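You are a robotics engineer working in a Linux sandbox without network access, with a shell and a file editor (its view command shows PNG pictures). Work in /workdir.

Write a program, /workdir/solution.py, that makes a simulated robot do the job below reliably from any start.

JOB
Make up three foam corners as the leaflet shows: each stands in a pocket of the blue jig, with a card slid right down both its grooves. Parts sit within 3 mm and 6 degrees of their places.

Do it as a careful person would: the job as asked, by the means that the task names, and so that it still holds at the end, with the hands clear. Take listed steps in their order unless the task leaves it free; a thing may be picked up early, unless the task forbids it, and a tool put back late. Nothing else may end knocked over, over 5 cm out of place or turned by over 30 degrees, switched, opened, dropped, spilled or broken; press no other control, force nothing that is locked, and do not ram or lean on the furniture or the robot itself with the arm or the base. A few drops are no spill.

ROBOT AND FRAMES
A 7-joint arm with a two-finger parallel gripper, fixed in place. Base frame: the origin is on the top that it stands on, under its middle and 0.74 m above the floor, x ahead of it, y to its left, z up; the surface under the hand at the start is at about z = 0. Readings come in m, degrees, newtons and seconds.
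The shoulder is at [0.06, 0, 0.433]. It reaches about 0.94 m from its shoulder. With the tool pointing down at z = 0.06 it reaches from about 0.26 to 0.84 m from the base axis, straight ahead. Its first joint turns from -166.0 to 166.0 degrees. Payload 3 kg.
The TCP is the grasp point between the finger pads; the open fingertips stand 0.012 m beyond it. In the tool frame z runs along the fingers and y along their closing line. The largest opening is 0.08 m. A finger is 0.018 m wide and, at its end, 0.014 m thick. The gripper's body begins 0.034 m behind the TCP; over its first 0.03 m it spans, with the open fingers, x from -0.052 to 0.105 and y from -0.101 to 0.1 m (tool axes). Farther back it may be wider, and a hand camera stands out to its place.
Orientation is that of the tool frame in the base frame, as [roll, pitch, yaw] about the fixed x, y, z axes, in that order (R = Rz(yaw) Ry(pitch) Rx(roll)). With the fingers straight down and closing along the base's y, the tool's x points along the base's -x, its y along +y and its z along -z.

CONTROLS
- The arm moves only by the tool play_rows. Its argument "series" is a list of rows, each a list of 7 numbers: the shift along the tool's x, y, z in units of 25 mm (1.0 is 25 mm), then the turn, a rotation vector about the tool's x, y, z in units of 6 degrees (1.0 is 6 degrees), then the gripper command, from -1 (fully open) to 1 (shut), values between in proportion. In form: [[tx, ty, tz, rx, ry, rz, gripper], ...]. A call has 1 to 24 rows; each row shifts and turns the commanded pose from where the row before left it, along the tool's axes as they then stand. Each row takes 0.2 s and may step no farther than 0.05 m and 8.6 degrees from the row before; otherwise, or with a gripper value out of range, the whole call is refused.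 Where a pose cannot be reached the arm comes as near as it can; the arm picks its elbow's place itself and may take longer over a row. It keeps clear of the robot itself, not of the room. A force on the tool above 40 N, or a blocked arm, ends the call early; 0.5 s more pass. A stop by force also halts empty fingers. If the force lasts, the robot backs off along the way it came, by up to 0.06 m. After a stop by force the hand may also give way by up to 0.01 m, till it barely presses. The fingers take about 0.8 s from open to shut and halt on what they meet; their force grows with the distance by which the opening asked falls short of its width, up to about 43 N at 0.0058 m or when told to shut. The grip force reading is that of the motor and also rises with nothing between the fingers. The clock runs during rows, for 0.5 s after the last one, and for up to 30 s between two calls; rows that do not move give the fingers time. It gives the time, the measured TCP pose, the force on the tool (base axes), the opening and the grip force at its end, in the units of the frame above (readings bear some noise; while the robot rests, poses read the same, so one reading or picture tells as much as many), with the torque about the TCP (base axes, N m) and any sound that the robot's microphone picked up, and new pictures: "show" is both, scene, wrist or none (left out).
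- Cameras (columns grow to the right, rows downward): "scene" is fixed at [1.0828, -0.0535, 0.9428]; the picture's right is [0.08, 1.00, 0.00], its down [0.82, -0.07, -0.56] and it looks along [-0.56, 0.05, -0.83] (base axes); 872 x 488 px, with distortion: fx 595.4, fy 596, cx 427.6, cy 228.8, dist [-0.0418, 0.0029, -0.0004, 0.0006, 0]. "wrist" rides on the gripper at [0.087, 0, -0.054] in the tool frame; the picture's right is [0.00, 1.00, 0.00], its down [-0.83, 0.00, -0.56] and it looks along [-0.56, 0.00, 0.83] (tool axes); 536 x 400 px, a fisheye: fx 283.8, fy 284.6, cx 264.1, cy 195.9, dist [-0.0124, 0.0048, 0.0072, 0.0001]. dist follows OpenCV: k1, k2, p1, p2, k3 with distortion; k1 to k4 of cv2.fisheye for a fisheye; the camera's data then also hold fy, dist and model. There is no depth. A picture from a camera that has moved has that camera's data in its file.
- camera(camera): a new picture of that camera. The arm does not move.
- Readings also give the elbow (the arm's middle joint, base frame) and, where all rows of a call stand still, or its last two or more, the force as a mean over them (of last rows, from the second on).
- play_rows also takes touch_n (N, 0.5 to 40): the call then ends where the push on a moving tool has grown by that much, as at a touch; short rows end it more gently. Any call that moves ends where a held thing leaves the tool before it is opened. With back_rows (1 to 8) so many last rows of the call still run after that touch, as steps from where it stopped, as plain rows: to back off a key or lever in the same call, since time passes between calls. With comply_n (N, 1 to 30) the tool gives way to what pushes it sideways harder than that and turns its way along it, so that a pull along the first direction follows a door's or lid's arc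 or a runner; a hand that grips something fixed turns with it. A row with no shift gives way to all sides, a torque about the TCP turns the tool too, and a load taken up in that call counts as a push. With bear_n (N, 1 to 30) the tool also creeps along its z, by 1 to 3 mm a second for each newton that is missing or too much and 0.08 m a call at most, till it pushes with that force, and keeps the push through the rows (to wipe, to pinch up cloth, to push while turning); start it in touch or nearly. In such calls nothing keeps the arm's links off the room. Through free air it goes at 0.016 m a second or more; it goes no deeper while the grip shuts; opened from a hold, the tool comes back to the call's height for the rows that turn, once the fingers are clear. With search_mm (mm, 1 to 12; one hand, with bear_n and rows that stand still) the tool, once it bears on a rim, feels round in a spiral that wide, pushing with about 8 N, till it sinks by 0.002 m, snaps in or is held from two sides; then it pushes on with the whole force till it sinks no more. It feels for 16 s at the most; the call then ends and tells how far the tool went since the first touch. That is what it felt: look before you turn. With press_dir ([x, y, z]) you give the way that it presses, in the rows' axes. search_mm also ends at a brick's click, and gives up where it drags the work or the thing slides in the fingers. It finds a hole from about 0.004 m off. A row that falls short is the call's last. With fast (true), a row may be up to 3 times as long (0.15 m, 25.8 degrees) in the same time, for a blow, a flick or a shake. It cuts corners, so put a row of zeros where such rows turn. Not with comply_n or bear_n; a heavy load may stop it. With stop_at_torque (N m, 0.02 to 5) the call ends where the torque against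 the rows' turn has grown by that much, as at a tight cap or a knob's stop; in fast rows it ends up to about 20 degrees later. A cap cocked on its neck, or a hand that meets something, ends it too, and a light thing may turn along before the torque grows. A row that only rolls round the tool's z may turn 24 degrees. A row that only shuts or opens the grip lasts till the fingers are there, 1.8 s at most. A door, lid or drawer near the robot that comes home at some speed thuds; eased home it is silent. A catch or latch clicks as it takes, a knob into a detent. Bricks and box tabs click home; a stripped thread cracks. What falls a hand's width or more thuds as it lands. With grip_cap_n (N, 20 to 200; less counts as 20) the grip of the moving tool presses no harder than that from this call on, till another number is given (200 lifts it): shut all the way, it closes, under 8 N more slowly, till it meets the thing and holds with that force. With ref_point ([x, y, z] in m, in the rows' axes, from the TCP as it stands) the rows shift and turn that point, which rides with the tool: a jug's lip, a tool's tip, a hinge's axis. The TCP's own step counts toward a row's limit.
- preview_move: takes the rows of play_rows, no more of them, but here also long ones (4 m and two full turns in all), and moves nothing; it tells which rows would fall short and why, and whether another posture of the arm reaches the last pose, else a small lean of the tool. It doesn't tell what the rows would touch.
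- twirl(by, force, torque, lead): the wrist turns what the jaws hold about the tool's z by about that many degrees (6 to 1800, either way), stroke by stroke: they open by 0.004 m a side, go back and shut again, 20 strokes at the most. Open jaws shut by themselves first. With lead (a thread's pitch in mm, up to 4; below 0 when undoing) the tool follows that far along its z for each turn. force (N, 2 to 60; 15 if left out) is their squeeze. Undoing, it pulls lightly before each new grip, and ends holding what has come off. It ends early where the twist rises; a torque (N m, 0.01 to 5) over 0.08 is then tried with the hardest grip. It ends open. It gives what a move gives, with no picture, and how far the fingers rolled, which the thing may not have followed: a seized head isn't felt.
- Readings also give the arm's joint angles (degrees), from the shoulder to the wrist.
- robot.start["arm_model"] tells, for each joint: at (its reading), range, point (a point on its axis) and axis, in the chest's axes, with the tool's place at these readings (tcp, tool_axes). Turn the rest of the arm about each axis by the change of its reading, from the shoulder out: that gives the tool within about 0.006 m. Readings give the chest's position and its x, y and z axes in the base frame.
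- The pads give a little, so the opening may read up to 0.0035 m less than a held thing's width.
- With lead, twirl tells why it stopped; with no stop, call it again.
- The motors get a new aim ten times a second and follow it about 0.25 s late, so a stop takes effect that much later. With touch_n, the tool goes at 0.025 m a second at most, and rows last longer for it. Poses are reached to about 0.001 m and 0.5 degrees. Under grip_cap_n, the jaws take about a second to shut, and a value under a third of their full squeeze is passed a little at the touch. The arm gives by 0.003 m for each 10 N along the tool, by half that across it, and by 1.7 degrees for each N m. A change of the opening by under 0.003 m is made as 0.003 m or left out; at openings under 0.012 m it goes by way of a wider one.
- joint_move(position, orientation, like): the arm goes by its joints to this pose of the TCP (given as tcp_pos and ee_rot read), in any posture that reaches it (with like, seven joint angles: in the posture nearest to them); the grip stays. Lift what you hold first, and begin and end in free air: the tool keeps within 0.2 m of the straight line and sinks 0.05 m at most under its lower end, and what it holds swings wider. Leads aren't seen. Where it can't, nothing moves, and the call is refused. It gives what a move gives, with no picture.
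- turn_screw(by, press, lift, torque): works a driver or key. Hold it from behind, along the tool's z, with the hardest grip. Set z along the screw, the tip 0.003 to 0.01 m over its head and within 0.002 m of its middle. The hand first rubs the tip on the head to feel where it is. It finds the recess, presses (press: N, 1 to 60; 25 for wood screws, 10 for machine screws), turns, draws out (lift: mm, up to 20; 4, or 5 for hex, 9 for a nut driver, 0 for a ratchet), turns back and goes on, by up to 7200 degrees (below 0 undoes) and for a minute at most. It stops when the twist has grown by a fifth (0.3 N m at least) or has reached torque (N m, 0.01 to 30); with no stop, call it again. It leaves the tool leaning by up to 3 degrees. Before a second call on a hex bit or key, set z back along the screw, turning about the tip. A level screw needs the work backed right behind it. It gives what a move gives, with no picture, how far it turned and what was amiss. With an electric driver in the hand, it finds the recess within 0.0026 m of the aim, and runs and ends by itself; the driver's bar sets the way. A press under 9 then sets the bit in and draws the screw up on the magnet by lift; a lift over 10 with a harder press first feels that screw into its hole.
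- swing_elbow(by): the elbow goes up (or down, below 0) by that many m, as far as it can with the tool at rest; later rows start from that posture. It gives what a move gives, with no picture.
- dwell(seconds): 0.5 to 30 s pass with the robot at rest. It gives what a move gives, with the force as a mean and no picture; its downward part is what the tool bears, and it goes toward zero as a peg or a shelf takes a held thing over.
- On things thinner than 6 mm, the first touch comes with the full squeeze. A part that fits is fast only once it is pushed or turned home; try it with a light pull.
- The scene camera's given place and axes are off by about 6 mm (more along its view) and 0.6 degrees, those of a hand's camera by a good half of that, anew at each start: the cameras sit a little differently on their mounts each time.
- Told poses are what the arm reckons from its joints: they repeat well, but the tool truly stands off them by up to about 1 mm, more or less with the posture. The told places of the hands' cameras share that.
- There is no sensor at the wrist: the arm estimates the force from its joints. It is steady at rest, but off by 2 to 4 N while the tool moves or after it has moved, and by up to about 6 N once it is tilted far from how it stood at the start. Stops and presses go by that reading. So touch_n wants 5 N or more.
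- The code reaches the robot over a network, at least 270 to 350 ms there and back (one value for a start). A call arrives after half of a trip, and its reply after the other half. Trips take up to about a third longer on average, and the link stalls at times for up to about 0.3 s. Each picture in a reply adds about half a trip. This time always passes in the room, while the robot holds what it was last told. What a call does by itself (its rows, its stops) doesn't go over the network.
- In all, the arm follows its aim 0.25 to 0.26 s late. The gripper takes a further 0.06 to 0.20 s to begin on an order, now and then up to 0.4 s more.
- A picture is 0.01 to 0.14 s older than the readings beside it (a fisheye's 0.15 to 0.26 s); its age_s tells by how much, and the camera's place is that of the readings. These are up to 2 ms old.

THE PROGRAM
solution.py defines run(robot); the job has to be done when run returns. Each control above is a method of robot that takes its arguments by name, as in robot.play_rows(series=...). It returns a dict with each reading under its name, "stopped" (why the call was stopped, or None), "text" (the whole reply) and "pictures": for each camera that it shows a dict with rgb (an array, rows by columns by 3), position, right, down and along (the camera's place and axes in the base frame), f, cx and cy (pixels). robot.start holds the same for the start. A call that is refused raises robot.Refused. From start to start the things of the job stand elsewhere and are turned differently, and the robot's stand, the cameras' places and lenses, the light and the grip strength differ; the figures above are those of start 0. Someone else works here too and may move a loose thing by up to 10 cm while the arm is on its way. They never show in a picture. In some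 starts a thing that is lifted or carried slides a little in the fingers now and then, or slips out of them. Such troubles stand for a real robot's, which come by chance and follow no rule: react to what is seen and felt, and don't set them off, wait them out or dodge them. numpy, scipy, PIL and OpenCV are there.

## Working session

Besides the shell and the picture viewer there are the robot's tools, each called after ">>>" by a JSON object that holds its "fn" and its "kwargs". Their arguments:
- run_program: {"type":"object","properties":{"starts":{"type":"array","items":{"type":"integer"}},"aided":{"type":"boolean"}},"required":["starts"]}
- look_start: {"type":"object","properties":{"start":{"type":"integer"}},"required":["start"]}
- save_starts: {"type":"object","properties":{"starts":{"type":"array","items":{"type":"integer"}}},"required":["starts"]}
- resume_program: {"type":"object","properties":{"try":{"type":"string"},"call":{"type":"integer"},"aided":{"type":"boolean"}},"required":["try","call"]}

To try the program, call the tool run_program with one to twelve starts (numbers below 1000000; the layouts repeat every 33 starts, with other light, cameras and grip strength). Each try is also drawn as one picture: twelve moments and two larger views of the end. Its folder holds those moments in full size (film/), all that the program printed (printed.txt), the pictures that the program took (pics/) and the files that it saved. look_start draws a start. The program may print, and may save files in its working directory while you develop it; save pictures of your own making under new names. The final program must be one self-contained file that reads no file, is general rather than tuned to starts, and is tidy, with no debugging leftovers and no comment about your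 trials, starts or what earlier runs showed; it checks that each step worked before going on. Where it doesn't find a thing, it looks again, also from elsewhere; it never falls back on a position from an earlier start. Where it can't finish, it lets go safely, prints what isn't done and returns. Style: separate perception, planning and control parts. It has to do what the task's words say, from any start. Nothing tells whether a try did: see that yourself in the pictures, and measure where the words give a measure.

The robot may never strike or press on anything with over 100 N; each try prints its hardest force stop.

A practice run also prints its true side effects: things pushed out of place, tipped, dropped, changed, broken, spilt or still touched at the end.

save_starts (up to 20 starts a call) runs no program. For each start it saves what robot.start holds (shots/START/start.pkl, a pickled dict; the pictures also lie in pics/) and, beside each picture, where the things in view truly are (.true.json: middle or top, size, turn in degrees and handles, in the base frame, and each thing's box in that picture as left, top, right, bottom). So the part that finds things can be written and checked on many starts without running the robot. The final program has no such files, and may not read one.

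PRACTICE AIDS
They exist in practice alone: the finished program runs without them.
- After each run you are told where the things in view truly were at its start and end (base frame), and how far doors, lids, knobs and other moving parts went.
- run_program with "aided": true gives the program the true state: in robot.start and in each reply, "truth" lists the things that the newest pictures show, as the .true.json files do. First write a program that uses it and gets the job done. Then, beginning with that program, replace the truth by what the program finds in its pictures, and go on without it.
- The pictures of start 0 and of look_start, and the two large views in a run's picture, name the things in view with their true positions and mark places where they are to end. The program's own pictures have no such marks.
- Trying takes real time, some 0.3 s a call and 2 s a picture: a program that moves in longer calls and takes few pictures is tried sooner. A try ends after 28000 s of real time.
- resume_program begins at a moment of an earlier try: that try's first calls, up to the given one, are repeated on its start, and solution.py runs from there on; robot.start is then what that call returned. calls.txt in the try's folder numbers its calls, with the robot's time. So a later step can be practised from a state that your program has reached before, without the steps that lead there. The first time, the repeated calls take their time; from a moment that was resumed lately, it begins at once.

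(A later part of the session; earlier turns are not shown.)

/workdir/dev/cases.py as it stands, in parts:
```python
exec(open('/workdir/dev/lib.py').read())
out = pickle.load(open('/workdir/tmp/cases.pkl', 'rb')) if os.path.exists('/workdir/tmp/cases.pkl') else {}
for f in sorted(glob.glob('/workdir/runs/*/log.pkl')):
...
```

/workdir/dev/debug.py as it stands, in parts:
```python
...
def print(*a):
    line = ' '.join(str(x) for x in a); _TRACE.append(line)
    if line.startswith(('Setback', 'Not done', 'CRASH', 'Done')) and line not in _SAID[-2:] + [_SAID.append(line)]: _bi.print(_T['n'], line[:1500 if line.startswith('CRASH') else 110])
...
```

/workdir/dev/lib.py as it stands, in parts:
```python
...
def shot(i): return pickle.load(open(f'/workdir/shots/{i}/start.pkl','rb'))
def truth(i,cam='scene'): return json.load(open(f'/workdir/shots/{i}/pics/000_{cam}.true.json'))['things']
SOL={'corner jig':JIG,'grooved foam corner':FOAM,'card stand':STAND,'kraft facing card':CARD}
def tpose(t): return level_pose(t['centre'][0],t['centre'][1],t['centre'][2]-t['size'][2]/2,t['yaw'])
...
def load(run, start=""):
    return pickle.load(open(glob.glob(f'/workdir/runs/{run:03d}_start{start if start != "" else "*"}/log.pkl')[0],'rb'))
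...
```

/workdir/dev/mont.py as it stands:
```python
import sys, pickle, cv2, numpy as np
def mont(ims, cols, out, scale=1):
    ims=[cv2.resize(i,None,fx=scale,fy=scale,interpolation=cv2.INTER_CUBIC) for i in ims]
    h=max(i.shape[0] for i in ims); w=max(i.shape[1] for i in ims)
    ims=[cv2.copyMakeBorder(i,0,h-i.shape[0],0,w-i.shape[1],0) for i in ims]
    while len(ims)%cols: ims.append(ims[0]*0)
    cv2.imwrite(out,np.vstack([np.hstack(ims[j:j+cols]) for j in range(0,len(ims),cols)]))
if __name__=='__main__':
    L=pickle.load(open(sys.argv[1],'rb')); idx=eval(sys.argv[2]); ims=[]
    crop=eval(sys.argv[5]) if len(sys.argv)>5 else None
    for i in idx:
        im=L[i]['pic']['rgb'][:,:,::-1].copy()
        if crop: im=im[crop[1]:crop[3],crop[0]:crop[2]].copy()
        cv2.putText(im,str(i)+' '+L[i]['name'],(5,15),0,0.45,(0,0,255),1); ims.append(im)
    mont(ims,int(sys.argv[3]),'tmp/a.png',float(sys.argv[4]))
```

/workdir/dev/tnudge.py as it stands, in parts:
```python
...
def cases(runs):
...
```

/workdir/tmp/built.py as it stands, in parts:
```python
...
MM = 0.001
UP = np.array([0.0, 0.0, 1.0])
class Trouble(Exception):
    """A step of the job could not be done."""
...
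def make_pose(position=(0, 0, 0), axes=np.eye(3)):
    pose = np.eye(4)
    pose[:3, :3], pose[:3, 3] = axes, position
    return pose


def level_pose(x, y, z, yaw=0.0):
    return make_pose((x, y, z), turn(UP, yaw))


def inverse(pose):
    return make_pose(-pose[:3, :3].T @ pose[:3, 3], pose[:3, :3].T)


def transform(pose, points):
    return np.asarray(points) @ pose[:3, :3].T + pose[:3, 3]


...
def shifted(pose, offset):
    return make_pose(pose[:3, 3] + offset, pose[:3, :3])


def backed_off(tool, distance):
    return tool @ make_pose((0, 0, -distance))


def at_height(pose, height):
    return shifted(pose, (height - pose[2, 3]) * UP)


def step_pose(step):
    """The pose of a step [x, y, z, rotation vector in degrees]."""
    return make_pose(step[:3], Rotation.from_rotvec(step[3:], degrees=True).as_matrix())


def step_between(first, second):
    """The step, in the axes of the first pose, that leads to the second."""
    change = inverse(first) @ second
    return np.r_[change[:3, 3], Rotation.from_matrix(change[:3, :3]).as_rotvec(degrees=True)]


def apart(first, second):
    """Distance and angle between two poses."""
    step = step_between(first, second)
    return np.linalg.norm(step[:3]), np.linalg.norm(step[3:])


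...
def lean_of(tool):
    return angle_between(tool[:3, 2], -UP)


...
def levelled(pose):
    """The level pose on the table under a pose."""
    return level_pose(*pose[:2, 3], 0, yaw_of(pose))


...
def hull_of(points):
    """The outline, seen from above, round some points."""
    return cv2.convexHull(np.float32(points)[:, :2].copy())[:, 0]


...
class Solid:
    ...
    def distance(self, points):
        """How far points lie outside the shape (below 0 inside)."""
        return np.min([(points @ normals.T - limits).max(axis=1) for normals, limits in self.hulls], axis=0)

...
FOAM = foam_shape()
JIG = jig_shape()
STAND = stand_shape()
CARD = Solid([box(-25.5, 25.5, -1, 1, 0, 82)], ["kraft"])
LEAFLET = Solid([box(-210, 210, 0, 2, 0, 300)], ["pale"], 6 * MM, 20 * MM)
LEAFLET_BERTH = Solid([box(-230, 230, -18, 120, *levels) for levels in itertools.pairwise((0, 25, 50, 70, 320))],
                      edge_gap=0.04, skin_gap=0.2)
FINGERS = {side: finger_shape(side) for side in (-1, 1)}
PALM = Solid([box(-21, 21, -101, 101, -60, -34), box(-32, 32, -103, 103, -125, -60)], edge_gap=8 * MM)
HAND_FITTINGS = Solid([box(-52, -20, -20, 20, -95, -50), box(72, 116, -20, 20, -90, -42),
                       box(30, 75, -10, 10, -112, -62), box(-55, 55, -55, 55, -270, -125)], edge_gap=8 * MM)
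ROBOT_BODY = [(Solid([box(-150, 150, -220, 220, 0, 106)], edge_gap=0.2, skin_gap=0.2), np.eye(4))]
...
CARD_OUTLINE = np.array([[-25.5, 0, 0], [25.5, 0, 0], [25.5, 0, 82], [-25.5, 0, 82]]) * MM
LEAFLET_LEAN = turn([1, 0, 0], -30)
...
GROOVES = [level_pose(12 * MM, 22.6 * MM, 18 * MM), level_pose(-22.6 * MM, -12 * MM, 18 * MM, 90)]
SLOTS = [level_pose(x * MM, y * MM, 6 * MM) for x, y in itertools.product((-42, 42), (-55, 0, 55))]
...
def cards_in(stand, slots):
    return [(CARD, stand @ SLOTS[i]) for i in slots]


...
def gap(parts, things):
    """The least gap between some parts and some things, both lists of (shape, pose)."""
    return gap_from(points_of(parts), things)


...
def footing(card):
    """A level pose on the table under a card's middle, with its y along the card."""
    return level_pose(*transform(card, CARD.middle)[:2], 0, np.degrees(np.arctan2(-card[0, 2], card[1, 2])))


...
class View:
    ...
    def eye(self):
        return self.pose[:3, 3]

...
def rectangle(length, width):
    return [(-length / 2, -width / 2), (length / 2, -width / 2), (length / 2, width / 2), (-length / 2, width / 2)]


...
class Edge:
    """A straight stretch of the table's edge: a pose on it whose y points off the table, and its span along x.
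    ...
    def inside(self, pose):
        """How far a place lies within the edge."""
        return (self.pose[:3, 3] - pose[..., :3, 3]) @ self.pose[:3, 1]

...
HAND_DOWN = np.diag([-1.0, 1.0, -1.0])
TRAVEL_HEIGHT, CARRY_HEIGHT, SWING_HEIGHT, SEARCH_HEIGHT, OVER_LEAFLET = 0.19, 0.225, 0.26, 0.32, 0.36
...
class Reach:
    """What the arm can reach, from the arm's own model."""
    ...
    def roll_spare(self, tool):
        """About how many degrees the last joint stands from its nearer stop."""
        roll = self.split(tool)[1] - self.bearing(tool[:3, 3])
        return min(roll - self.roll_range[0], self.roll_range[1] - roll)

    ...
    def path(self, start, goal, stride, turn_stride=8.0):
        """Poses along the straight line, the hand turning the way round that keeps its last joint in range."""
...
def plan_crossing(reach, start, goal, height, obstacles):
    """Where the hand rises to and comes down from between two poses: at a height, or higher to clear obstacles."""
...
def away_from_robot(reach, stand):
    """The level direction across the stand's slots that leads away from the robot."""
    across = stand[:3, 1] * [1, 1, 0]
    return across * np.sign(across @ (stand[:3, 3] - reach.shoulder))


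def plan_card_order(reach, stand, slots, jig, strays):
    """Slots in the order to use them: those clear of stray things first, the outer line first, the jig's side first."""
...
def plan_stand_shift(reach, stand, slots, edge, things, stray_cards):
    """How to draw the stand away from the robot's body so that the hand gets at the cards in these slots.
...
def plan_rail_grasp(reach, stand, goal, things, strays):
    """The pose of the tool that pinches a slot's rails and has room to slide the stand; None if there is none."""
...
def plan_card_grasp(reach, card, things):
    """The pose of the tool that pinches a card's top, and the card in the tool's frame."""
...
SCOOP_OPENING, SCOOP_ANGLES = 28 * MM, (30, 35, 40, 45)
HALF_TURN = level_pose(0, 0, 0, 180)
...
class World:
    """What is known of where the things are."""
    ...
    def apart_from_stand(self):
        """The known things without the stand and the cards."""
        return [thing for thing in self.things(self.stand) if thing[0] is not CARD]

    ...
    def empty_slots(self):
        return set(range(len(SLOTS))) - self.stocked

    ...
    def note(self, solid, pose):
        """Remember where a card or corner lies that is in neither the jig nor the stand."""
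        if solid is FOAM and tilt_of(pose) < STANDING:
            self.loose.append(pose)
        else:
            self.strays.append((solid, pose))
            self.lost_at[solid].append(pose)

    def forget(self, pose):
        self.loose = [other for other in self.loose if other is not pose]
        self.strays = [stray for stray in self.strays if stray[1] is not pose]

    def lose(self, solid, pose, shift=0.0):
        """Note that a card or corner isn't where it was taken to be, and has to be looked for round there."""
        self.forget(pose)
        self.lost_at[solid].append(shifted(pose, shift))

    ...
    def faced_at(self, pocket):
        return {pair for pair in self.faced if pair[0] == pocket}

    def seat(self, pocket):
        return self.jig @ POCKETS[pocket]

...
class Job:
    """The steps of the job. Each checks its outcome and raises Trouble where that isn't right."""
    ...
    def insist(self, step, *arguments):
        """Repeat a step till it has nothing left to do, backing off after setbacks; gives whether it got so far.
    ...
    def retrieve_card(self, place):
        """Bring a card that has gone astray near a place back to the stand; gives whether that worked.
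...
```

```bash
cd /workdir && cat > dev/toy.py <<'EOF'
"""My own offline model of a dropped card, to try the retrieval logic on many drops."""
exec(open('/workdir/dev/lib.py').read())
import mujoco, time, types
CASES = pickle.load(open('/workdir/tmp/cases.pkl', 'rb'))
def layouts():
    out = {}
    for (run, st), plans in CASES.items():
        if not plans or st % 33 in out or not os.path.exists(f'/workdir/shots/{st % 33}/start.pkl'): continue
        _, _, ed, things = plans[0][1]
        edge = Edge.__new__(Edge); edge.__dict__.update(ed); edge.outline = hull_of(edge.outline)
        g = lambda n: [p for m, p in things if m == n]
        ts = [t for t in truth(st % 33) + truth(st % 33, 'wrist') if t['name'] == 'card stand']
        stand = levelled(g('card stand')[0])
        if ts: stand[:2, 3] = ts[0]['centre'][:2]
        out[st % 33] = dict(R=Reach(shot(st % 33)), edge=edge, jig=levelled(g('corner jig')[0]), stand=stand, leaflet=g(None))
    return out
def q(pose): return Rotation.from_matrix(pose[:3, :3]).as_quat()[[3, 0, 1, 2]]
def S(v): return ' '.join('%.6f' % x for x in v)
def geoms(solid, pose, meshes, extra=''):
    out = ''
    for o, lo, hi in solid.prisms:
        if len(o) == 4:
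            a, b = o[1] - o[0], o[2] - o[1]
            p = pose @ level_pose(*o.mean(axis=0), (lo + hi) / 2, np.degrees(np.arctan2(a[1], a[0])))
            out += f'<geom type="box" size="{S([np.linalg.norm(a)/2, np.linalg.norm(b)/2, (hi-lo)/2])}" pos="{S(p[:3,3])}" quat="{S(q(p))}" {extra}/>'
        else:
            meshes.append(f'<mesh name="m{len(meshes)}" vertex="{S(np.ravel([[*xy, z] for xy in o for z in (lo, hi)]))}"/>')
            out += f'<geom type="mesh" mesh="m{len(meshes)-1}" pos="{S(pose[:3,3])}" quat="{S(q(pose))}" {extra}/>'
    return out
class Toy:
    def __init__(s, world, mu=0.6):
        ms = []; E = np.eye(4); w = world
        static = ''.join(geoms(so, p, ms) for so, p in w.things(w.stand) + ROBOT_BODY if so is not LEAFLET_BERTH and not (so is CARD and p[2, 3] < 0.01))
        static += ''.join(geoms(LEAFLET, p @ make_pose(axes=LEAFLET_LEAN), ms) for _, p in w.obstacles)
        t = w.edge.pose @ make_pose((0, -1, -0.02))
        stand = ''.join(geoms(so, p, ms) for so, p in [(STAND, E)] + cards_in(E, w.stocked))
        hg = 'friction="0.25" priority="1" mass="0.05" group="1"'
        fing = ''.join(f'<body gravcomp="1"><joint name="f{k}" type="slide" axis="0 {side} 0" damping="40"/>' + geoms(FINGERS[side], E, ms, hg)
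                       + f'<geom type="box" size="0.0085 0.0005 0.0095" pos="0 {side*0.0003} 0.001" friction="1.0" priority="2" mass="0.01" group="1"/></body>' for k, side in enumerate((-1, 1)))
        xml = f'''<mujoco><option timestep="0.001" cone="elliptic" impratio="3" integrator="implicitfast" density="1.2"/><default><geom friction="{mu}" solref="0.003 1" solimp="0.95 0.99 0.0005"/></default>
<asset>{''.join(ms)}</asset><worldbody><geom type="box" size="1.5 1 0.02" pos="{S(t[:3,3])}" quat="{S(q(t))}"/><geom type="plane" size="3 3 .1" pos="0 0 -0.74"/>{static}
<body name="aim" mocap="true" pos="0.5 0 0.6"/><body name="stand" mocap="true" pos="{S(w.stand[:3,3])}" quat="{S(q(w.stand))}">{stand}</body>
<body name="card"><freejoint/>{geoms(CARD, E, ms, 'mass="0.005"')}</body>
<body name="hand" gravcomp="1" pos="0.5 0 0.6"><freejoint/>{geoms(PALM, E, ms, hg)}{geoms(HAND_FITTINGS, E, ms, hg)}{fing}</body></worldbody>
<contact><exclude body1="hand" body2="aim"/></contact><equality><weld body1="hand" body2="aim" solref="0.02 1" torquescale="5"/></equality>
<actuator><position joint="f0" kp="2000" forcerange="-20 20"/><position joint="f1" kp="2000" forcerange="-20 20"/></actuator></mujoco>'''
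        s.m = mujoco.MjModel.from_xml_string(xml); s.d = mujoco.MjData(s.m); s.d.ctrl[:] = s.d.qpos[14:] = 0.01
        s.aim = make_pose((0.5, 0, 0.6), HAND_DOWN); s.put_hand(s.aim); s.peak = 0; s.opening = 0.02
    def put_hand(s, p):
        s.d.qpos[7:14] = [*p[:3, 3], *q(p)]; s.d.qvel[6:] = 0; s.set(p)
    def set(s, p): s.aim = p; s.d.mocap_pos[0] = p[:3, 3]; s.d.mocap_quat[0] = q(p)
    def put_card(s, p, v=(0, 0, 0), w=(0, 0, 0)): s.d.qpos[:7] = [*p[:3, 3], *q(p)]; s.d.qvel[:6] = [*v, *w]
    def pose(s, i): x = s.d.qpos[i:i + 7]; return make_pose(x[:3], Rotation.from_quat(x[[4, 5, 6, 3]]).as_matrix())
    card = property(lambda s: s.pose(0)); tool = property(lambda s: s.pose(7))
    def wait(s, t): mujoco.mj_step(s.m, s.d, int(t * 1000))
    def force(s):
        f, out = np.zeros(6), np.zeros(3)
        g = s.m.geom_group[s.d.contact.geom[:s.d.ncon]]
        for i in np.flatnonzero(g[:, 0] != g[:, 1]):
            mujoco.mj_contactForce(s.m, s.d, i, f); out += (1 if g[i, 1] else -1) * s.d.contact.frame[i].reshape(3, 3).T @ f[:3]
        return out
    def go(s, goal, touch=40, speed=0.04, rel=False):
        start, step = s.aim, step_between(s.aim, goal); f0 = s.force() * rel
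        n = int(max(np.linalg.norm(step[:3]) / speed, np.linalg.norm(step[3:]) / 40) / 0.02) + 1
        for k in range(1, n + 1):
            s.set(start @ step_pose(step * k / n)); s.wait(0.02)
            if np.linalg.norm(s.force() - f0) > touch: s.set(s.tool); s.wait(0.05); return False
        return True
    # what the job asks of the arm
    def open(s, w): s.d.ctrl[:] = w / 2; s.wait(0.3); s.opening = s.d.qpos[14:].sum()
    def pinch(s, f):
        for w in np.linspace(s.opening, -0.01, 30): s.d.ctrl[:] = w / 2; s.wait(0.02)
        s.opening = s.d.qpos[14:].sum() - 0.0004
    def move(s, *goals, stride=0.04):
        for g in goals:
            if not s.go(g, speed=min(stride * 5, 0.1)): raise Trouble('force stop')
    def travel(s, goal, height=0):
        s.move(at_height(s.aim, max(s.aim[2, 3], 0.16))) if s.aim[2, 3] < 0.16 else 0
        s.put_hand(at_height(goal, max(goal[2, 3], 0.16))); s.move(goal)
    def feel(s, goal, stride=0.004, touch=8):
        s.go(goal, touch, 0.025); return apart(s.tool, goal)[0]
    def slide(s, way):
        z = s.aim[2, 3]
        for p in way:
            if not s.go(at_height(p, z), 12, 0.025, True): s.jams += 1; break
    jams = 0
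    def reaches(s, p): return True
    def straighten(s): s.put_hand(make_pose((0.5, 0, 0.6), HAND_DOWN))
class ToyJob(Job):
    def __init__(s, L, k, rng):
        s.reach, s.world, s.rng = L['R'], World(), rng; w = s.world; s.held = None; s.log = []
        w.jig, w.stand, w.stand_home, w.edge = L['jig'], L['stand'], L['stand'], L['edge']; w.obstacles = [(LEAFLET_BERTH, p) for p in L['leaflet']]
        for n in range(k + 1):
            w.seated[n // 2] = w.seat(n // 2)
            slots = plan_card_order(s.reach, w.stand, w.stocked, w.jig, [])
            w.stand = shifted(w.stand, plan_stand_shift(s.reach, w.stand, slots[:2], w.edge, w.apart_from_stand(), []))
            w.stocked.remove(slots[0])
            if n < k: w.faced.add((n // 2, n % 2))
        s.k, s.slot = k, slots[0]; s.mu = rng.uniform(0.4, 0.8); s.arm = Toy(w, s.mu); s.scout = s
    def drop(s):
        w, rng = s.world, s.rng
        tool, held = plan_card_grasp(s.reach, w.stand @ SLOTS[s.slot], [])
        way = max((GROOVES[s.k % 2], GROOVES[s.k % 2] @ HALF_TURN), key=lambda p: s.reach.roll_spare(w.seated[s.k // 2] @ p @ inverse(held)))
        goal = shifted(w.seated[s.k // 2] @ way, 0.108 * UP) @ inverse(held)
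        a = shifted(tool, 0.025 * UP + np.clip(w.edge.inside(tool) - 0.1, 0, 0.025) * away_from_robot(s.reach, w.stand))
        ends = s.crossing(a, goal); poses = [a]
        for e in ends: poses += s.reach.path(poses[-1], e, 0.04)
        u = rng.uniform(0.5, len(poses) - 1.001); i = int(u); st = step_between(poses[i], poses[i + 1])
        p = poses[i] @ step_pose(st * (u - i)) @ held @ step_pose(np.r_[0, 0, 0, rng.normal(0, 1, 3) * [0.5, 6, 0.3]])
        if gap([(CARD, p)], w.things()) < 0.5 * MM: return s.drop()
        s.arm.put_card(p, (poses[i + 1] - poses[i])[:3, 3] * 5 + rng.normal(0, 0.01, 3), rng.normal(0, 0.5, 3)); s.arm.wait(2.5)
        w.lose(CARD, p); s.dropped = p
    def crossing(s, a, goal): return [*plan_crossing(s.reach, a, goal, CARRY_HEIGHT, s.world.obstacles), goal]
    def find_astray(s, solid, place):
        w = s.world; w.strays = []; s.arm.put_hand(make_pose((0.5, 0, 0.6), HAND_DOWN)); s.arm.wait(0.7)
        c = s.arm.card
        if c[2, 3] < -0.1: s.log.append(('fell', c, None)); return None
        c = c @ make_pose(CARD.middle) @ step_pose(s.rng.normal(0, 1, 6) * [.0004, .0004, .0004, 1, 1, 1]) @ make_pose(-CARD.middle)
        w.note(CARD, c); s.log.append(['see', c, None, w.things(c)]); return c
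    def nudge(s, way, opening):
        s.log[-1][0], s.log[-1][2] = 'nudge', (way, opening); return Job.nudge(s, way, opening)
    def scoop_card(s, card, way, in_hand):
        s.log[-1][0], s.log[-1][2] = 'scoop', (way[1:], SCOOP_OPENING)
        if REAL_SCOOP: return Job.scoop_card(s, card, way, in_hand)
        s.world.forget(card)
    def holds(s): return s.held is not None and CARD.distance(transform(inverse(s.arm.card), s.arm.tool[:3, 3])[None])[0] < 0.004
    def release(s): s.arm.open(0.01); s.held = None; s.arm.move(backed_off(s.arm.aim, 0.045))
    def return_card(s): s.world.stocked.add(min(s.world.empty_slots())); s.held = None
    def move_stand(s, goals):
        w = s.world
        for goal in goals:
            if plan_rail_grasp(s.reach, w.stand, goal, w.apart_from_stand(), w.strays) is not None: break
        else: return False
        s.log[-1][0] = 'stand'
        for part in np.linspace(0, 1, 1500): s.arm.d.mocap_pos[1] = w.stand[:3, 3] + part * (goal - w.stand)[:3, 3]; s.arm.wait(0.001)
        w.stand = goal; return True
    def rebuild(s):
        c = s.arm.card; s.arm = Toy(s.world, s.mu); s.arm.put_card(c)
    def attempt(s):
        n = len(s.world.stocked)
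        s.insist(lambda: s.retrieve_card(s.world.lost_at[CARD][-1]) and False)
        return len(s.world.stocked) > n
    def story(s):
        """Retrieve now, before each later card, and with the stand empty."""
        w = s.world
        for n in range(s.k, 6):
            if n // 2 not in w.seated:
                if gap([(CARD, s.arm.card)], [(FOAM, w.seat(n // 2))]) < -MM: return 'ok' if s.last_resort() else 'pocket'
                w.seated[n // 2] = w.seat(n // 2); s.rebuild()
            if n in (s.k, 5) and s.attempt(): return 'ok'
            if s.arm.card[2, 3] < -0.1: return 'fell'
            if w.stocked:
                slots = plan_card_order(s.reach, w.stand, w.stocked, w.jig, w.strays)
                w.stocked.remove(slots[0]); w.faced.add((n // 2, n % 2)); s.rebuild()
        return 'ok' if s.attempt() else 'stuck'
    def last_resort(s): return False
REAL_SCOOP = False
def picture(entry, edge, label):
    kind, card, way, things = entry
    c = transform(card, CARD.middle); K = 1.3
    im = np.full((340, 340, 3), 255, np.uint8)
    px = lambda p: np.int32((np.asarray(p)[..., :2] - c[:2]) * [1e3, -1e3] * K + 170)
    cv2.polylines(im, [px(transform(edge.pose, [[-1, 0, 0], [1, 0, 0]]))], False, (0, 160, 0), 2)
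    for s, p in things + ROBOT_BODY:
        for o, *lv in s.prisms: cv2.polylines(im, [cv2.convexHull(px(transform(p, [[*xy, z] for xy in o for z in lv])))], True, (0, 0, 200) if s is CARD else (0, 0, 0) if s is FOAM else (150, 150, 150))
    cs = transform(card, CARD_OUTLINE); cv2.polylines(im, [px(cs)], True, (0, 140, 255), 2)
    for x in cs: cv2.putText(im, '%.0f' % (x[2] * 1e3), tuple(px(x).tolist()), 0, .45, (160, 0, 160))
    if way:
        cv2.polylines(im, [px(np.array([w[:3, 3] for w in way[0]]))], False, (255, 0, 0), 2)
        for side in (-1, 1): cv2.polylines(im, [px(transform(way[0][0], [[x * 0.009, side * (way[1] / 2 + y), 0.012] for x, y in ((-1, 0), (1, 0), (1, .014), (-1, .014))]))], True, (255, 0, 0))
    cv2.putText(im, label + ' ' + kind + (' z%.0f L%.0f' % (way[0][0][2, 3] * 1e3 - 12, lean_of(way[0][0])) if way else ''), (4, 14), 0, .45, (0, 0, 0)); cv2.rectangle(im, (0, 0), (339, 339), (0, 0, 0)); return im
def sheet(ims, name, cols=5):
    ims = ims + [np.zeros_like(ims[0])] * (-len(ims) % cols)
    cv2.imwrite(name, np.vstack([np.hstack(ims[j:j + cols]) for j in range(0, len(ims), cols)]))
LAY = layouts()
def case(seed):
    rng = np.random.default_rng(seed); lay = sorted(LAY)[seed % len(LAY)]
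    j = ToyJob(LAY[lay], int(rng.integers(6)), rng); j.lay = lay; j.drop(); return j
def where(j):
    c, w = j.arm.card, j.world
    if c[2, 3] < -0.1: return 'fell'
    near = [n for n, so in (('foam', FOAM), ('jig', JIG), ('stand', STAND), ('card', CARD)) if gap([(CARD, c)], [t for t in w.things() if t[0] is so]) < 1.5 * MM]
    return '+'.join(near) or 'table'
EOF
cat > tmp/t.py <<'EOF'
exec(open('/workdir/dev/toy.py').read())
import collections
print(sorted(LAY)); C = collections.Counter(); t = time.time()
for seed in range(120):
    j = case(seed); C[where(j)] += 1
print(C, time.time() - t)
EOF
python3 tmp/t.py
```

```text
[1, 5, 6, 8, 9, 10, 12, 14, 18, 20, 22, 26]
Counter({'stand': 40, 'table': 30, 'jig': 18, 'foam+jig': 13, 'foam': 8, 'stand+card': 5, 'foam+card': 2, 'fell': 2, 'jig+stand': 2}) 7.127788066864014
```

```bash
cd /workdir && cat > dev/toyrun.py <<'EOF'
import os; os.environ['OMP_NUM_THREADS'] = os.environ['OPENBLAS_NUM_THREADS'] = '1'
exec(open('/workdir/dev/toy.py').read())
import collections, multiprocessing, io, contextlib, traceback
cv2.setNumThreads(1)
NAMES = {id(v): k for k, v in dict(FOAM=FOAM, JIG=JIG, STAND=STAND, CARD=CARD, LEAFLET_BERTH=LEAFLET_BERTH).items()}
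def one(seed):
    t = time.time(); j = case(seed); w0 = where(j)
    if SKIP(w0): return None
    with contextlib.redirect_stdout(io.StringIO()) as said:
        try: r = j.story()
        except Exception: r = 'CRASH'; print(traceback.format_exc())
    log = [(e[0], e[1], e[2], [(NAMES[id(s)], p) for s, p in e[3]]) for e in j.log if len(e) > 3]
    return dict(seed=seed, lay=j.lay, k=j.k, first=w0, last=where(j), result=r, log=log, said=said.getvalue(), time=time.time() - t, jams=j.arm.jams)
if __name__ == '__main__':
    seeds = eval(sys.argv[2]); SKIP = eval('lambda w: ' + (sys.argv[3] if len(sys.argv) > 3 else 'False')); out = []
    with multiprocessing.Pool(2) as pool:
        for r in pool.imap_unordered(one, seeds):
            if r: out.append(r); pickle.dump(out, open(f'/workdir/tmp/toy_{sys.argv[1]}.pkl', 'wb')) if len(out) % 10 == 0 else 0
    pickle.dump(out, open(f'/workdir/tmp/toy_{sys.argv[1]}.pkl', 'wb'))
EOF
cat > dev/toysum.py <<'EOF'
import pickle, sys, collections
for name in sys.argv[1:]:
    out = pickle.load(open(f'/workdir/tmp/toy_{name}.pkl', 'rb')); T = collections.defaultdict(collections.Counter)
    for r in out: T[r['first']][r['result']] += 1
    print(name, len(out), dict(collections.Counter(r['result'] for r in out)), 'time %.0f' % sum(r['time'] for r in out))
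    for k, v in sorted(T.items()): print('  ', k, dict(v), sorted(r['seed'] for r in out if r['first'] == k and r['result'] != 'ok')[:30])
EOF
cat > dev/toyshow.py <<'EOF'
exec(open('/workdir/dev/toy.py').read())
out = sorted(pickle.load(open(f'/workdir/tmp/toy_{sys.argv[1]}.pkl', 'rb')), key=lambda r: r['seed']); pick = eval('lambda r: ' + sys.argv[2]); which = eval('lambda L: ' + sys.argv[3]); ims = []
for r in out:
    if pick(r) and r['log']:
        for i, e in which(list(enumerate(r['log']))): ims.append(picture((*e[:3], [(globals()[n], p) for n, p in e[3]]), LAY[r['lay']]['edge'], '%d k%d %s #%d' % (r['seed'], r['k'], r['result'], i)))
print(len(ims)); a = int(sys.argv[4]) if len(sys.argv) > 4 else 0; sheet(ims[a:a + 20], '/workdir/tmp/a.png')
EOF
timeout 570 python3 dev/toyrun.py base "range(400)"; python3 dev/toysum.py base
```

```text
base 70 {'ok': 48, 'stuck': 14, 'fell': 2, 'pocket': 6} time 1085
   fell {'fell': 2} [10, 13]
   foam {'ok': 2, 'stuck': 1} [56]
   foam+card {'ok': 2} []
   foam+jig {'stuck': 5, 'ok': 1, 'pocket': 2} [14, 24, 32, 40, 61, 68, 69]
   jig {'pocket': 4, 'ok': 3, 'stuck': 2} [9, 11, 31, 42, 47, 62]
   stand {'ok': 22, 'stuck': 3} [30, 37, 60]
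   stand+card {'ok': 2} []
   table {'stuck': 3, 'ok': 16} [3, 36, 57]
```

```bash
cd /workdir && python3 dev/toyshow.py base "r['result'] not in ('ok','fell')" "L[-1:]"
```

```text
20
```

View /workdir/tmp/a.png

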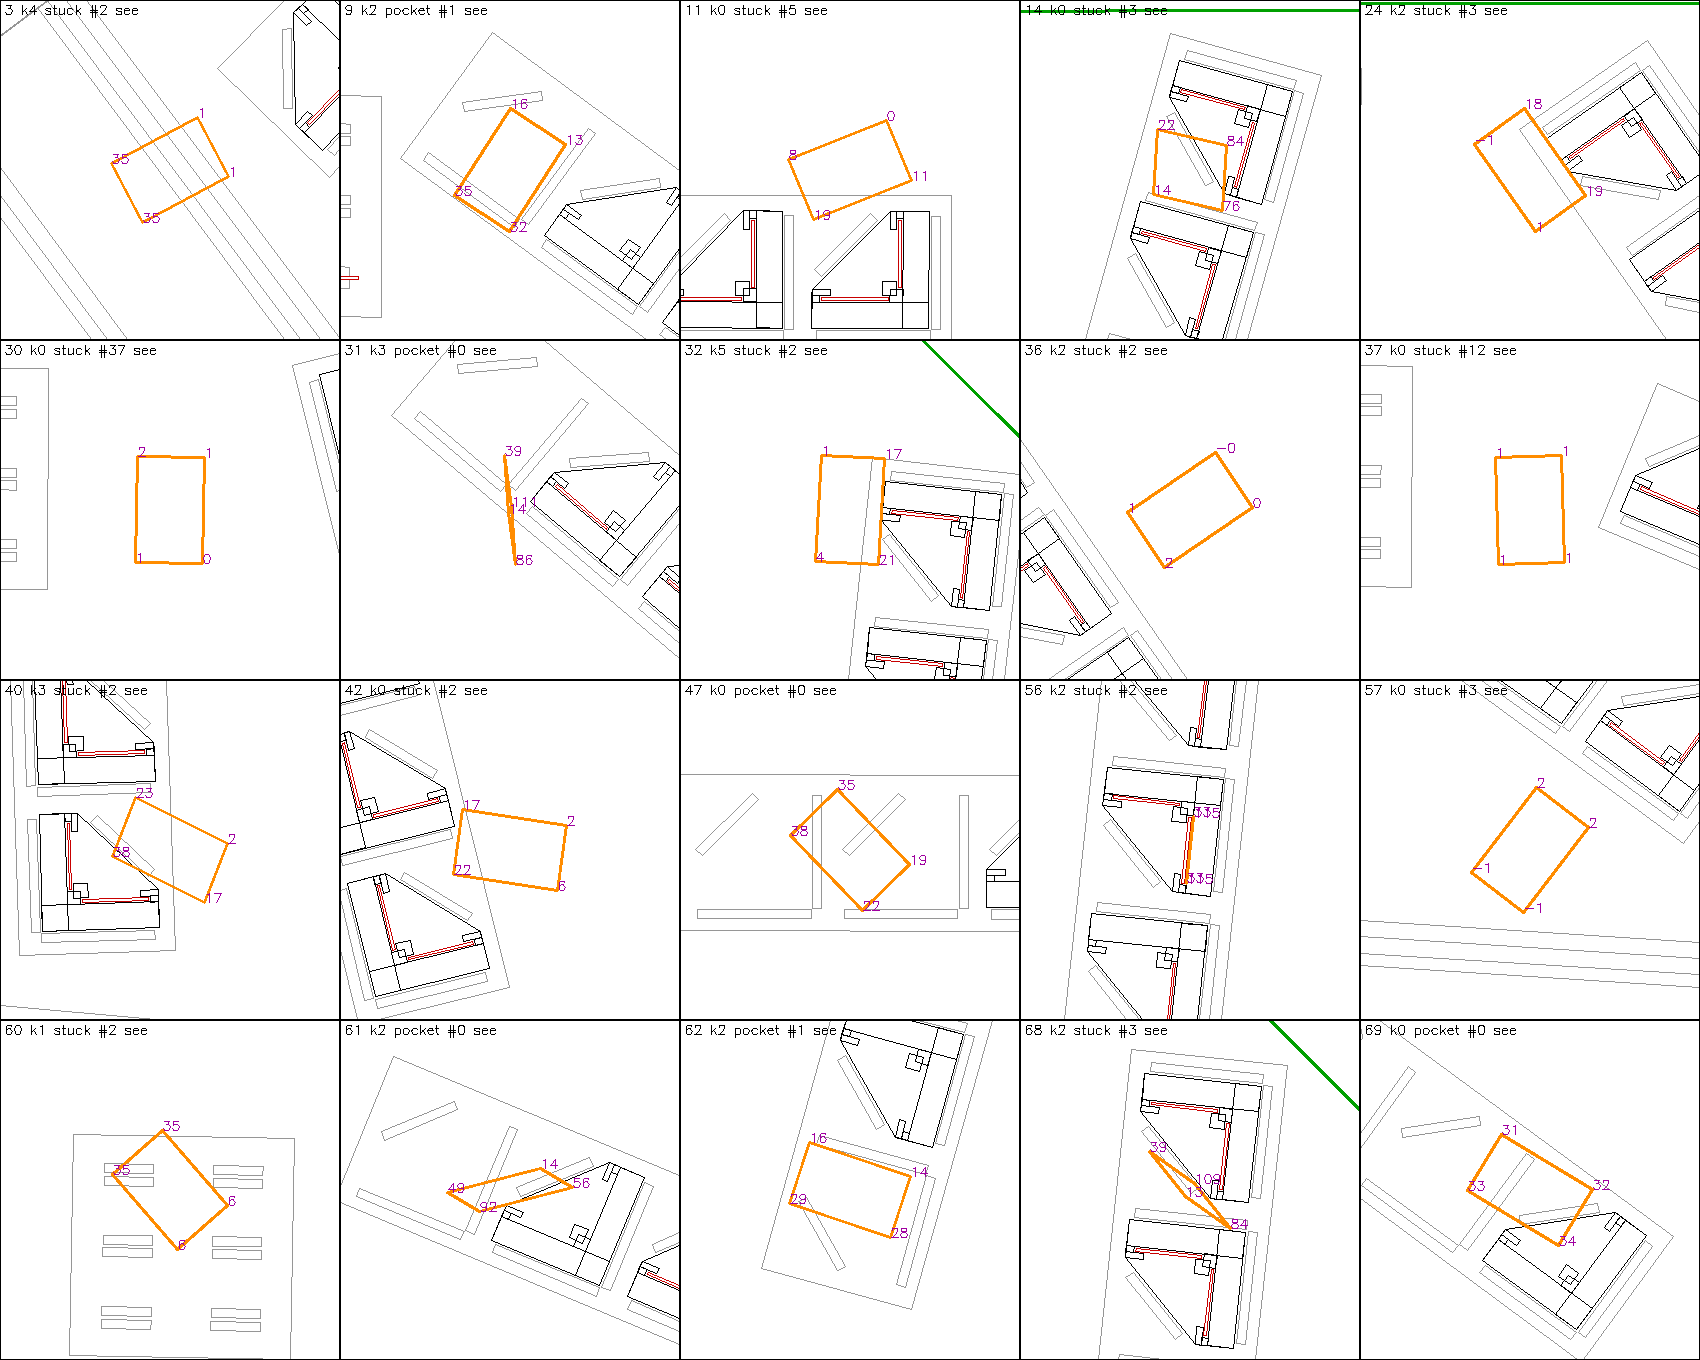

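```bash
cd /workdir && python3 dev/toyshow.py base "r['seed'] in (30,37)" "L[:12] if len(L) > 20 else L[:8]"; python3 - <<'EOF'
import pickle
for r in pickle.load(open('/workdir/tmp/toy_base.pkl','rb')):
    if r['seed'] in (30,37,36,57,3,60): print(r['seed'], r['lay'], r['jams'], ''.join(e[0][0:2]+' ' for e in r['log']), r['said'][:200])
EOF
```

```text
20
3 8 0 se se se  
30 12 27 se nu nu nu st nu nu nu nu nu nu nu nu nu nu nu nu nu nu nu nu nu nu nu nu nu nu nu nu nu nu nu nu nu nu nu nu se  Setback: force stop.
Setback: force stop.
Setback: force stop.
Setback: force stop.
Setback: force stop.
Setback: force stop.
Setback: force stop.

36 1 0 se se se  
37 5 6 se nu nu st nu nu nu se nu nu nu nu se  
57 20 0 se st se se  
60 1 0 se se se  
```

View /workdir/tmp/a.png

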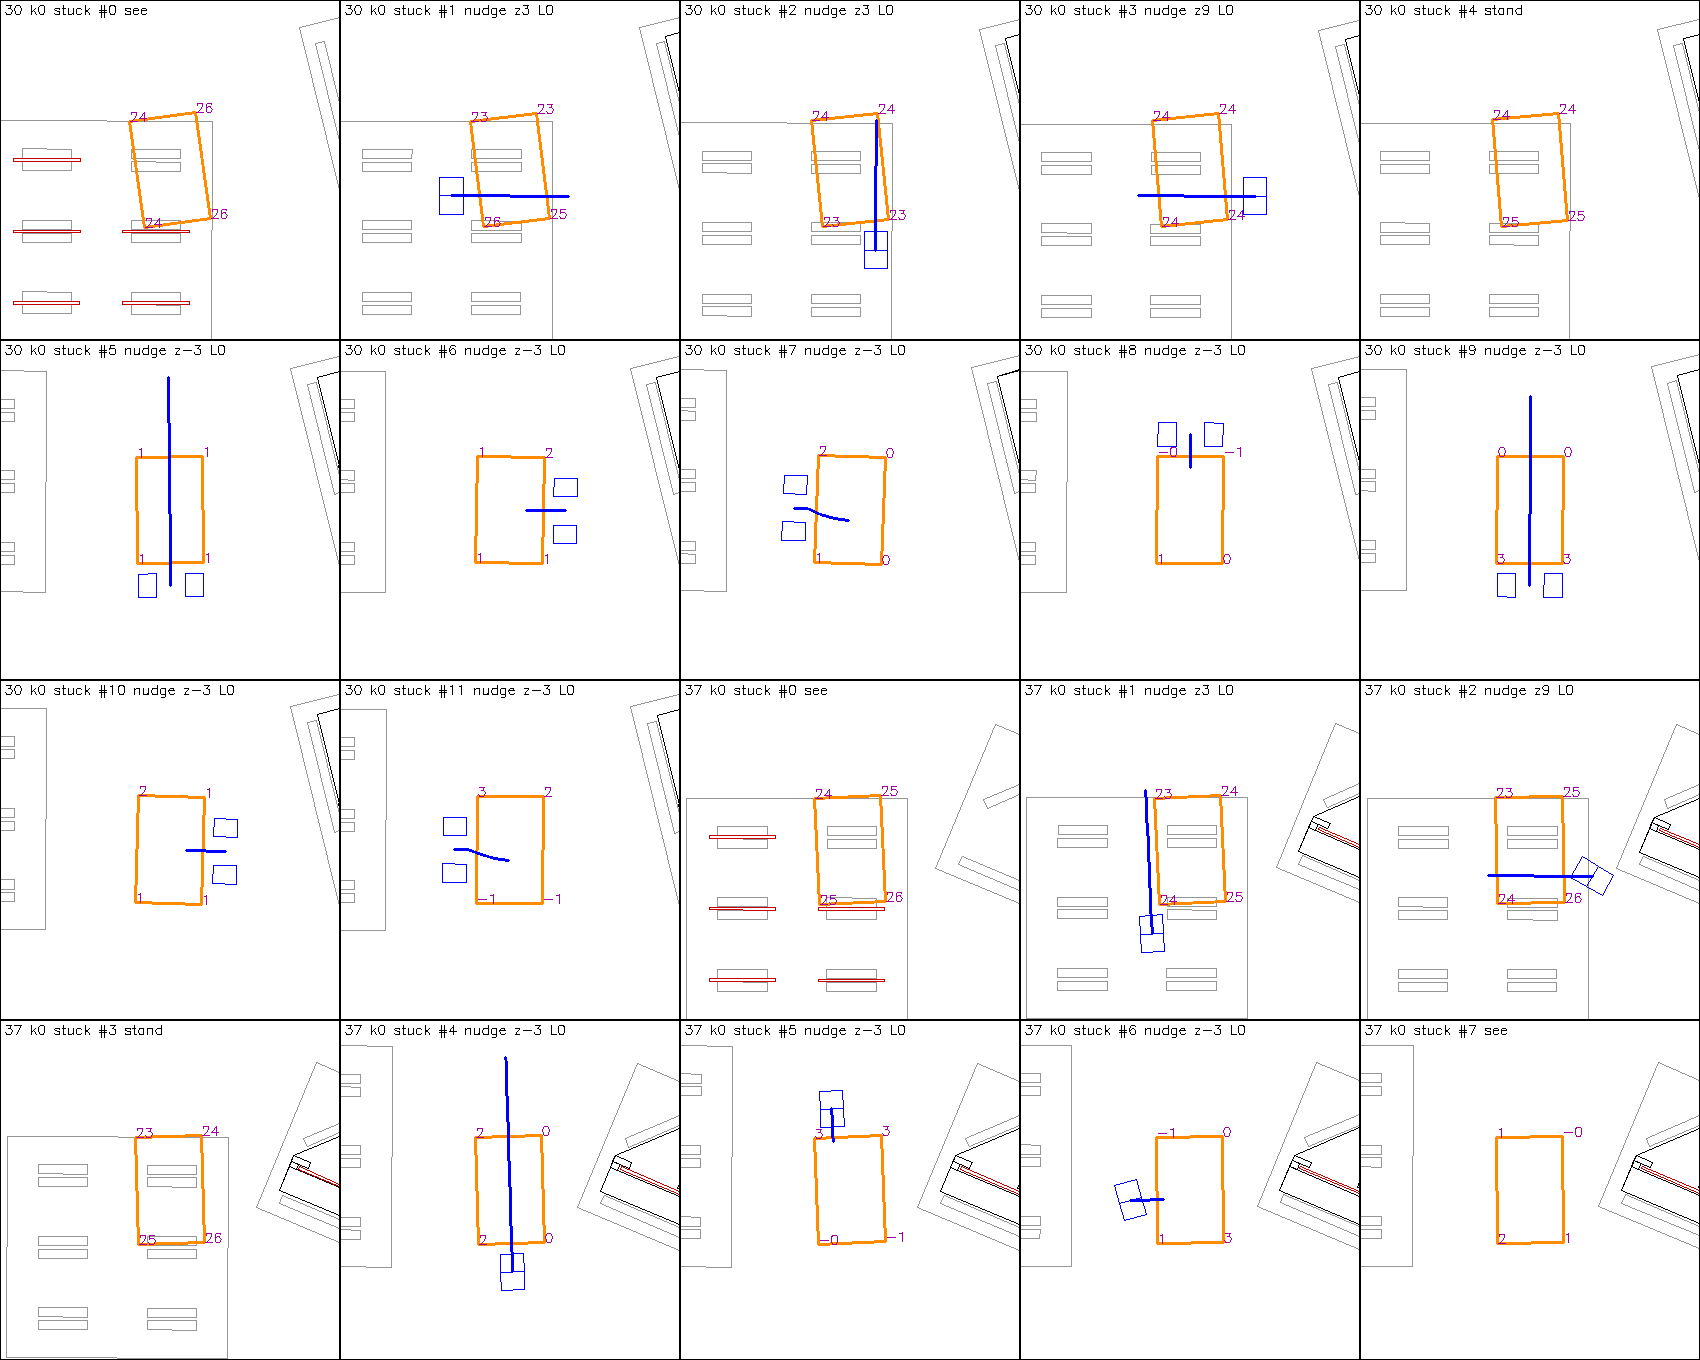

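```bash
cd /workdir && python3 - <<'EOF'
s = open('dev/toy.py').read()
s = s.replace('solref="0.02 1" torquescale="5"', 'solref="0.02 1" solimp="0.5 0.5 0.001" torquescale="5"')
s = s.replace("""        s.go(goal, touch, 0.025); return apart(s.tool, goal)[0]""", """        if not s.go(goal, touch, 0.025): s.set(s.tool @ step_pose(0.3 * step_between(s.tool, s.pressed))); s.wait(0.05)
        return apart(s.tool, goal)[0]""")
s = s.replace("> touch: s.set(s.tool)", "> touch: s.pressed = s.aim; s.set(s.tool)")
s = s.replace("""        return 'ok' if s.attempt() else 'stuck'
    def last_resort(s): return False""", """        return 'ok' if s.attempt() else 'ok2' if s.last_resort() else 'stuck'
    def last_resort(s):
        w = s.world
        while w.seated:
            p = min(w.seated, key=lambda p: apart(w.seated[p], footing(s.arm.card))[0])
            if apart(w.seated[p], footing(s.arm.card))[0] > 0.25: break
            del w.seated[p]; w.faced -= w.faced_at(p); s.rebuild()
            if s.attempt(): return True
        return False""").replace("return 'ok' if s.last_resort() else 'pocket'", "return 'ok2' if s.last_resort() else 'pocket'")
open('dev/toy.py', 'w').write(s)
EOF
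cat > tmp/t.py <<'EOF'
exec(open('/workdir/dev/toy.py').read())
j = case(0); a = j.arm; p = make_pose((0.7, 0.1, 0.03), HAND_DOWN); a.travel(p); print(a.feel(at_height(p, 0.0)), a.force(), a.tool[2, 3], a.aim[2, 3]); a.set(at_height(p, 0.009)); a.wait(0.3); print(a.force())
EOF
python3 tmp/t.py; nohup python3 dev/toyrun.py base "range(300)" > tmp/toy.out 2>&1 &
```

```text
0.011999462877115254 [0.   0.   2.56] 0.011999462877003613 0.01076064894886575
[ 0.  -0.   6.2]
```

```bash
cd /workdir && sleep 570; python3 dev/toysum.py base; cat tmp/toy.out
```

```text
base 30 {'ok': 20, 'stuck': 4, 'ok2': 3, 'pocket': 1, 'fell': 2} time 829
   fell {'fell': 2} [10, 13]
   foam {'ok': 1} []
   foam+card {'ok': 1} []
   foam+jig {'ok2': 1, 'stuck': 2} [14, 17, 24]
   jig {'pocket': 1, 'ok': 2, 'stuck': 1} [9, 11]
   stand {'ok': 10} []
   stand+card {'ok': 1} []
   table {'stuck': 1, 'ok': 5, 'ok2': 2} [2, 3, 8]
```

```bash
cd /workdir && pkill -f toyrun; python3 dev/toyshow.py base "r['seed'] in (14,24,9,11,3,17,2,8)" "L[:1]+L[-1:]"; python3 - <<'EOF'
import pickle
for r in pickle.load(open('/workdir/tmp/toy_base.pkl','rb')):
    print(r['seed'], r['lay'], r['first'], r['result'], r['jams'], '%.0fs' % r['time'], ''.join(e[0][0:2]+' ' for e in r['log']), r['said'][:60].replace('\n', ' '))
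EOF
```

```text
16
0 1 stand ok 0 0s sc  
1 5 stand ok 0 1s nu sc  
3 8 table stuck 0 2s se se se se  
4 9 foam ok 0 0s sc  
5 10 table ok 6 45s se st nu nu se nu nu nu nu nu nu nu nu nu sc  
6 12 stand ok 16 42s se st nu nu nu nu nu nu nu nu nu nu nu nu nu nu nu nu nu nu sc  
7 14 foam+card ok 0 0s sc  
2 6 table ok2 6 123s st nu nu se nu nu nu nu nu nu nu nu nu nu nu nu nu nu nu nu nu nu nu nu nu sc  
9 20 jig pocket 0 3s nu se se se  
10 22 fell fell 0 0s  
8 18 table ok2 9 65s se st nu nu se nu nu nu nu se nu nu nu nu nu nu nu nu nu nu sc  
12 1 stand ok 0 0s sc  
13 5 fell fell 0 0s  
14 6 foam+jig ok2 0 10s se st se se sc  
15 8 stand ok 8 25s nu st nu nu nu nu nu nu nu nu nu nu sc  
16 9 table ok 10 19s nu nu nu nu nu nu nu nu nu nu nu nu nu sc  
17 10 foam+jig stuck 0 93s nu nu nu nu nu se nu se nu se se se se  
18 12 stand ok 0 0s sc  
19 14 stand ok 0 0s sc  
20 18 stand ok 0 1s st sc  
21 20 jig ok 0 0s sc  
22 22 stand ok 2 10s nu nu nu sc  
11 26 jig stuck 3 188s nu nu nu nu se se se se nu nu nu se nu nu nu se  
23 26 stand+card ok 0 5s se sc  
25 5 stand ok 0 2s se sc  
26 6 table ok 0 0s sc  
27 8 table ok 1 8s nu nu nu nu sc  
28 9 jig ok 10 28s se nu st nu nu nu nu nu nu nu nu nu nu sc  
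29 10 table ok 7 41s st nu nu nu nu nu nu nu nu nu nu nu nu nu nu sc  
24 1 foam+jig stuck 7 117s se st se se nu nu nu se nu nu nu nu nu nu nu nu nu nu nu nu nu  Setback: force stop. Setback: force stop. Setback: force sto
```

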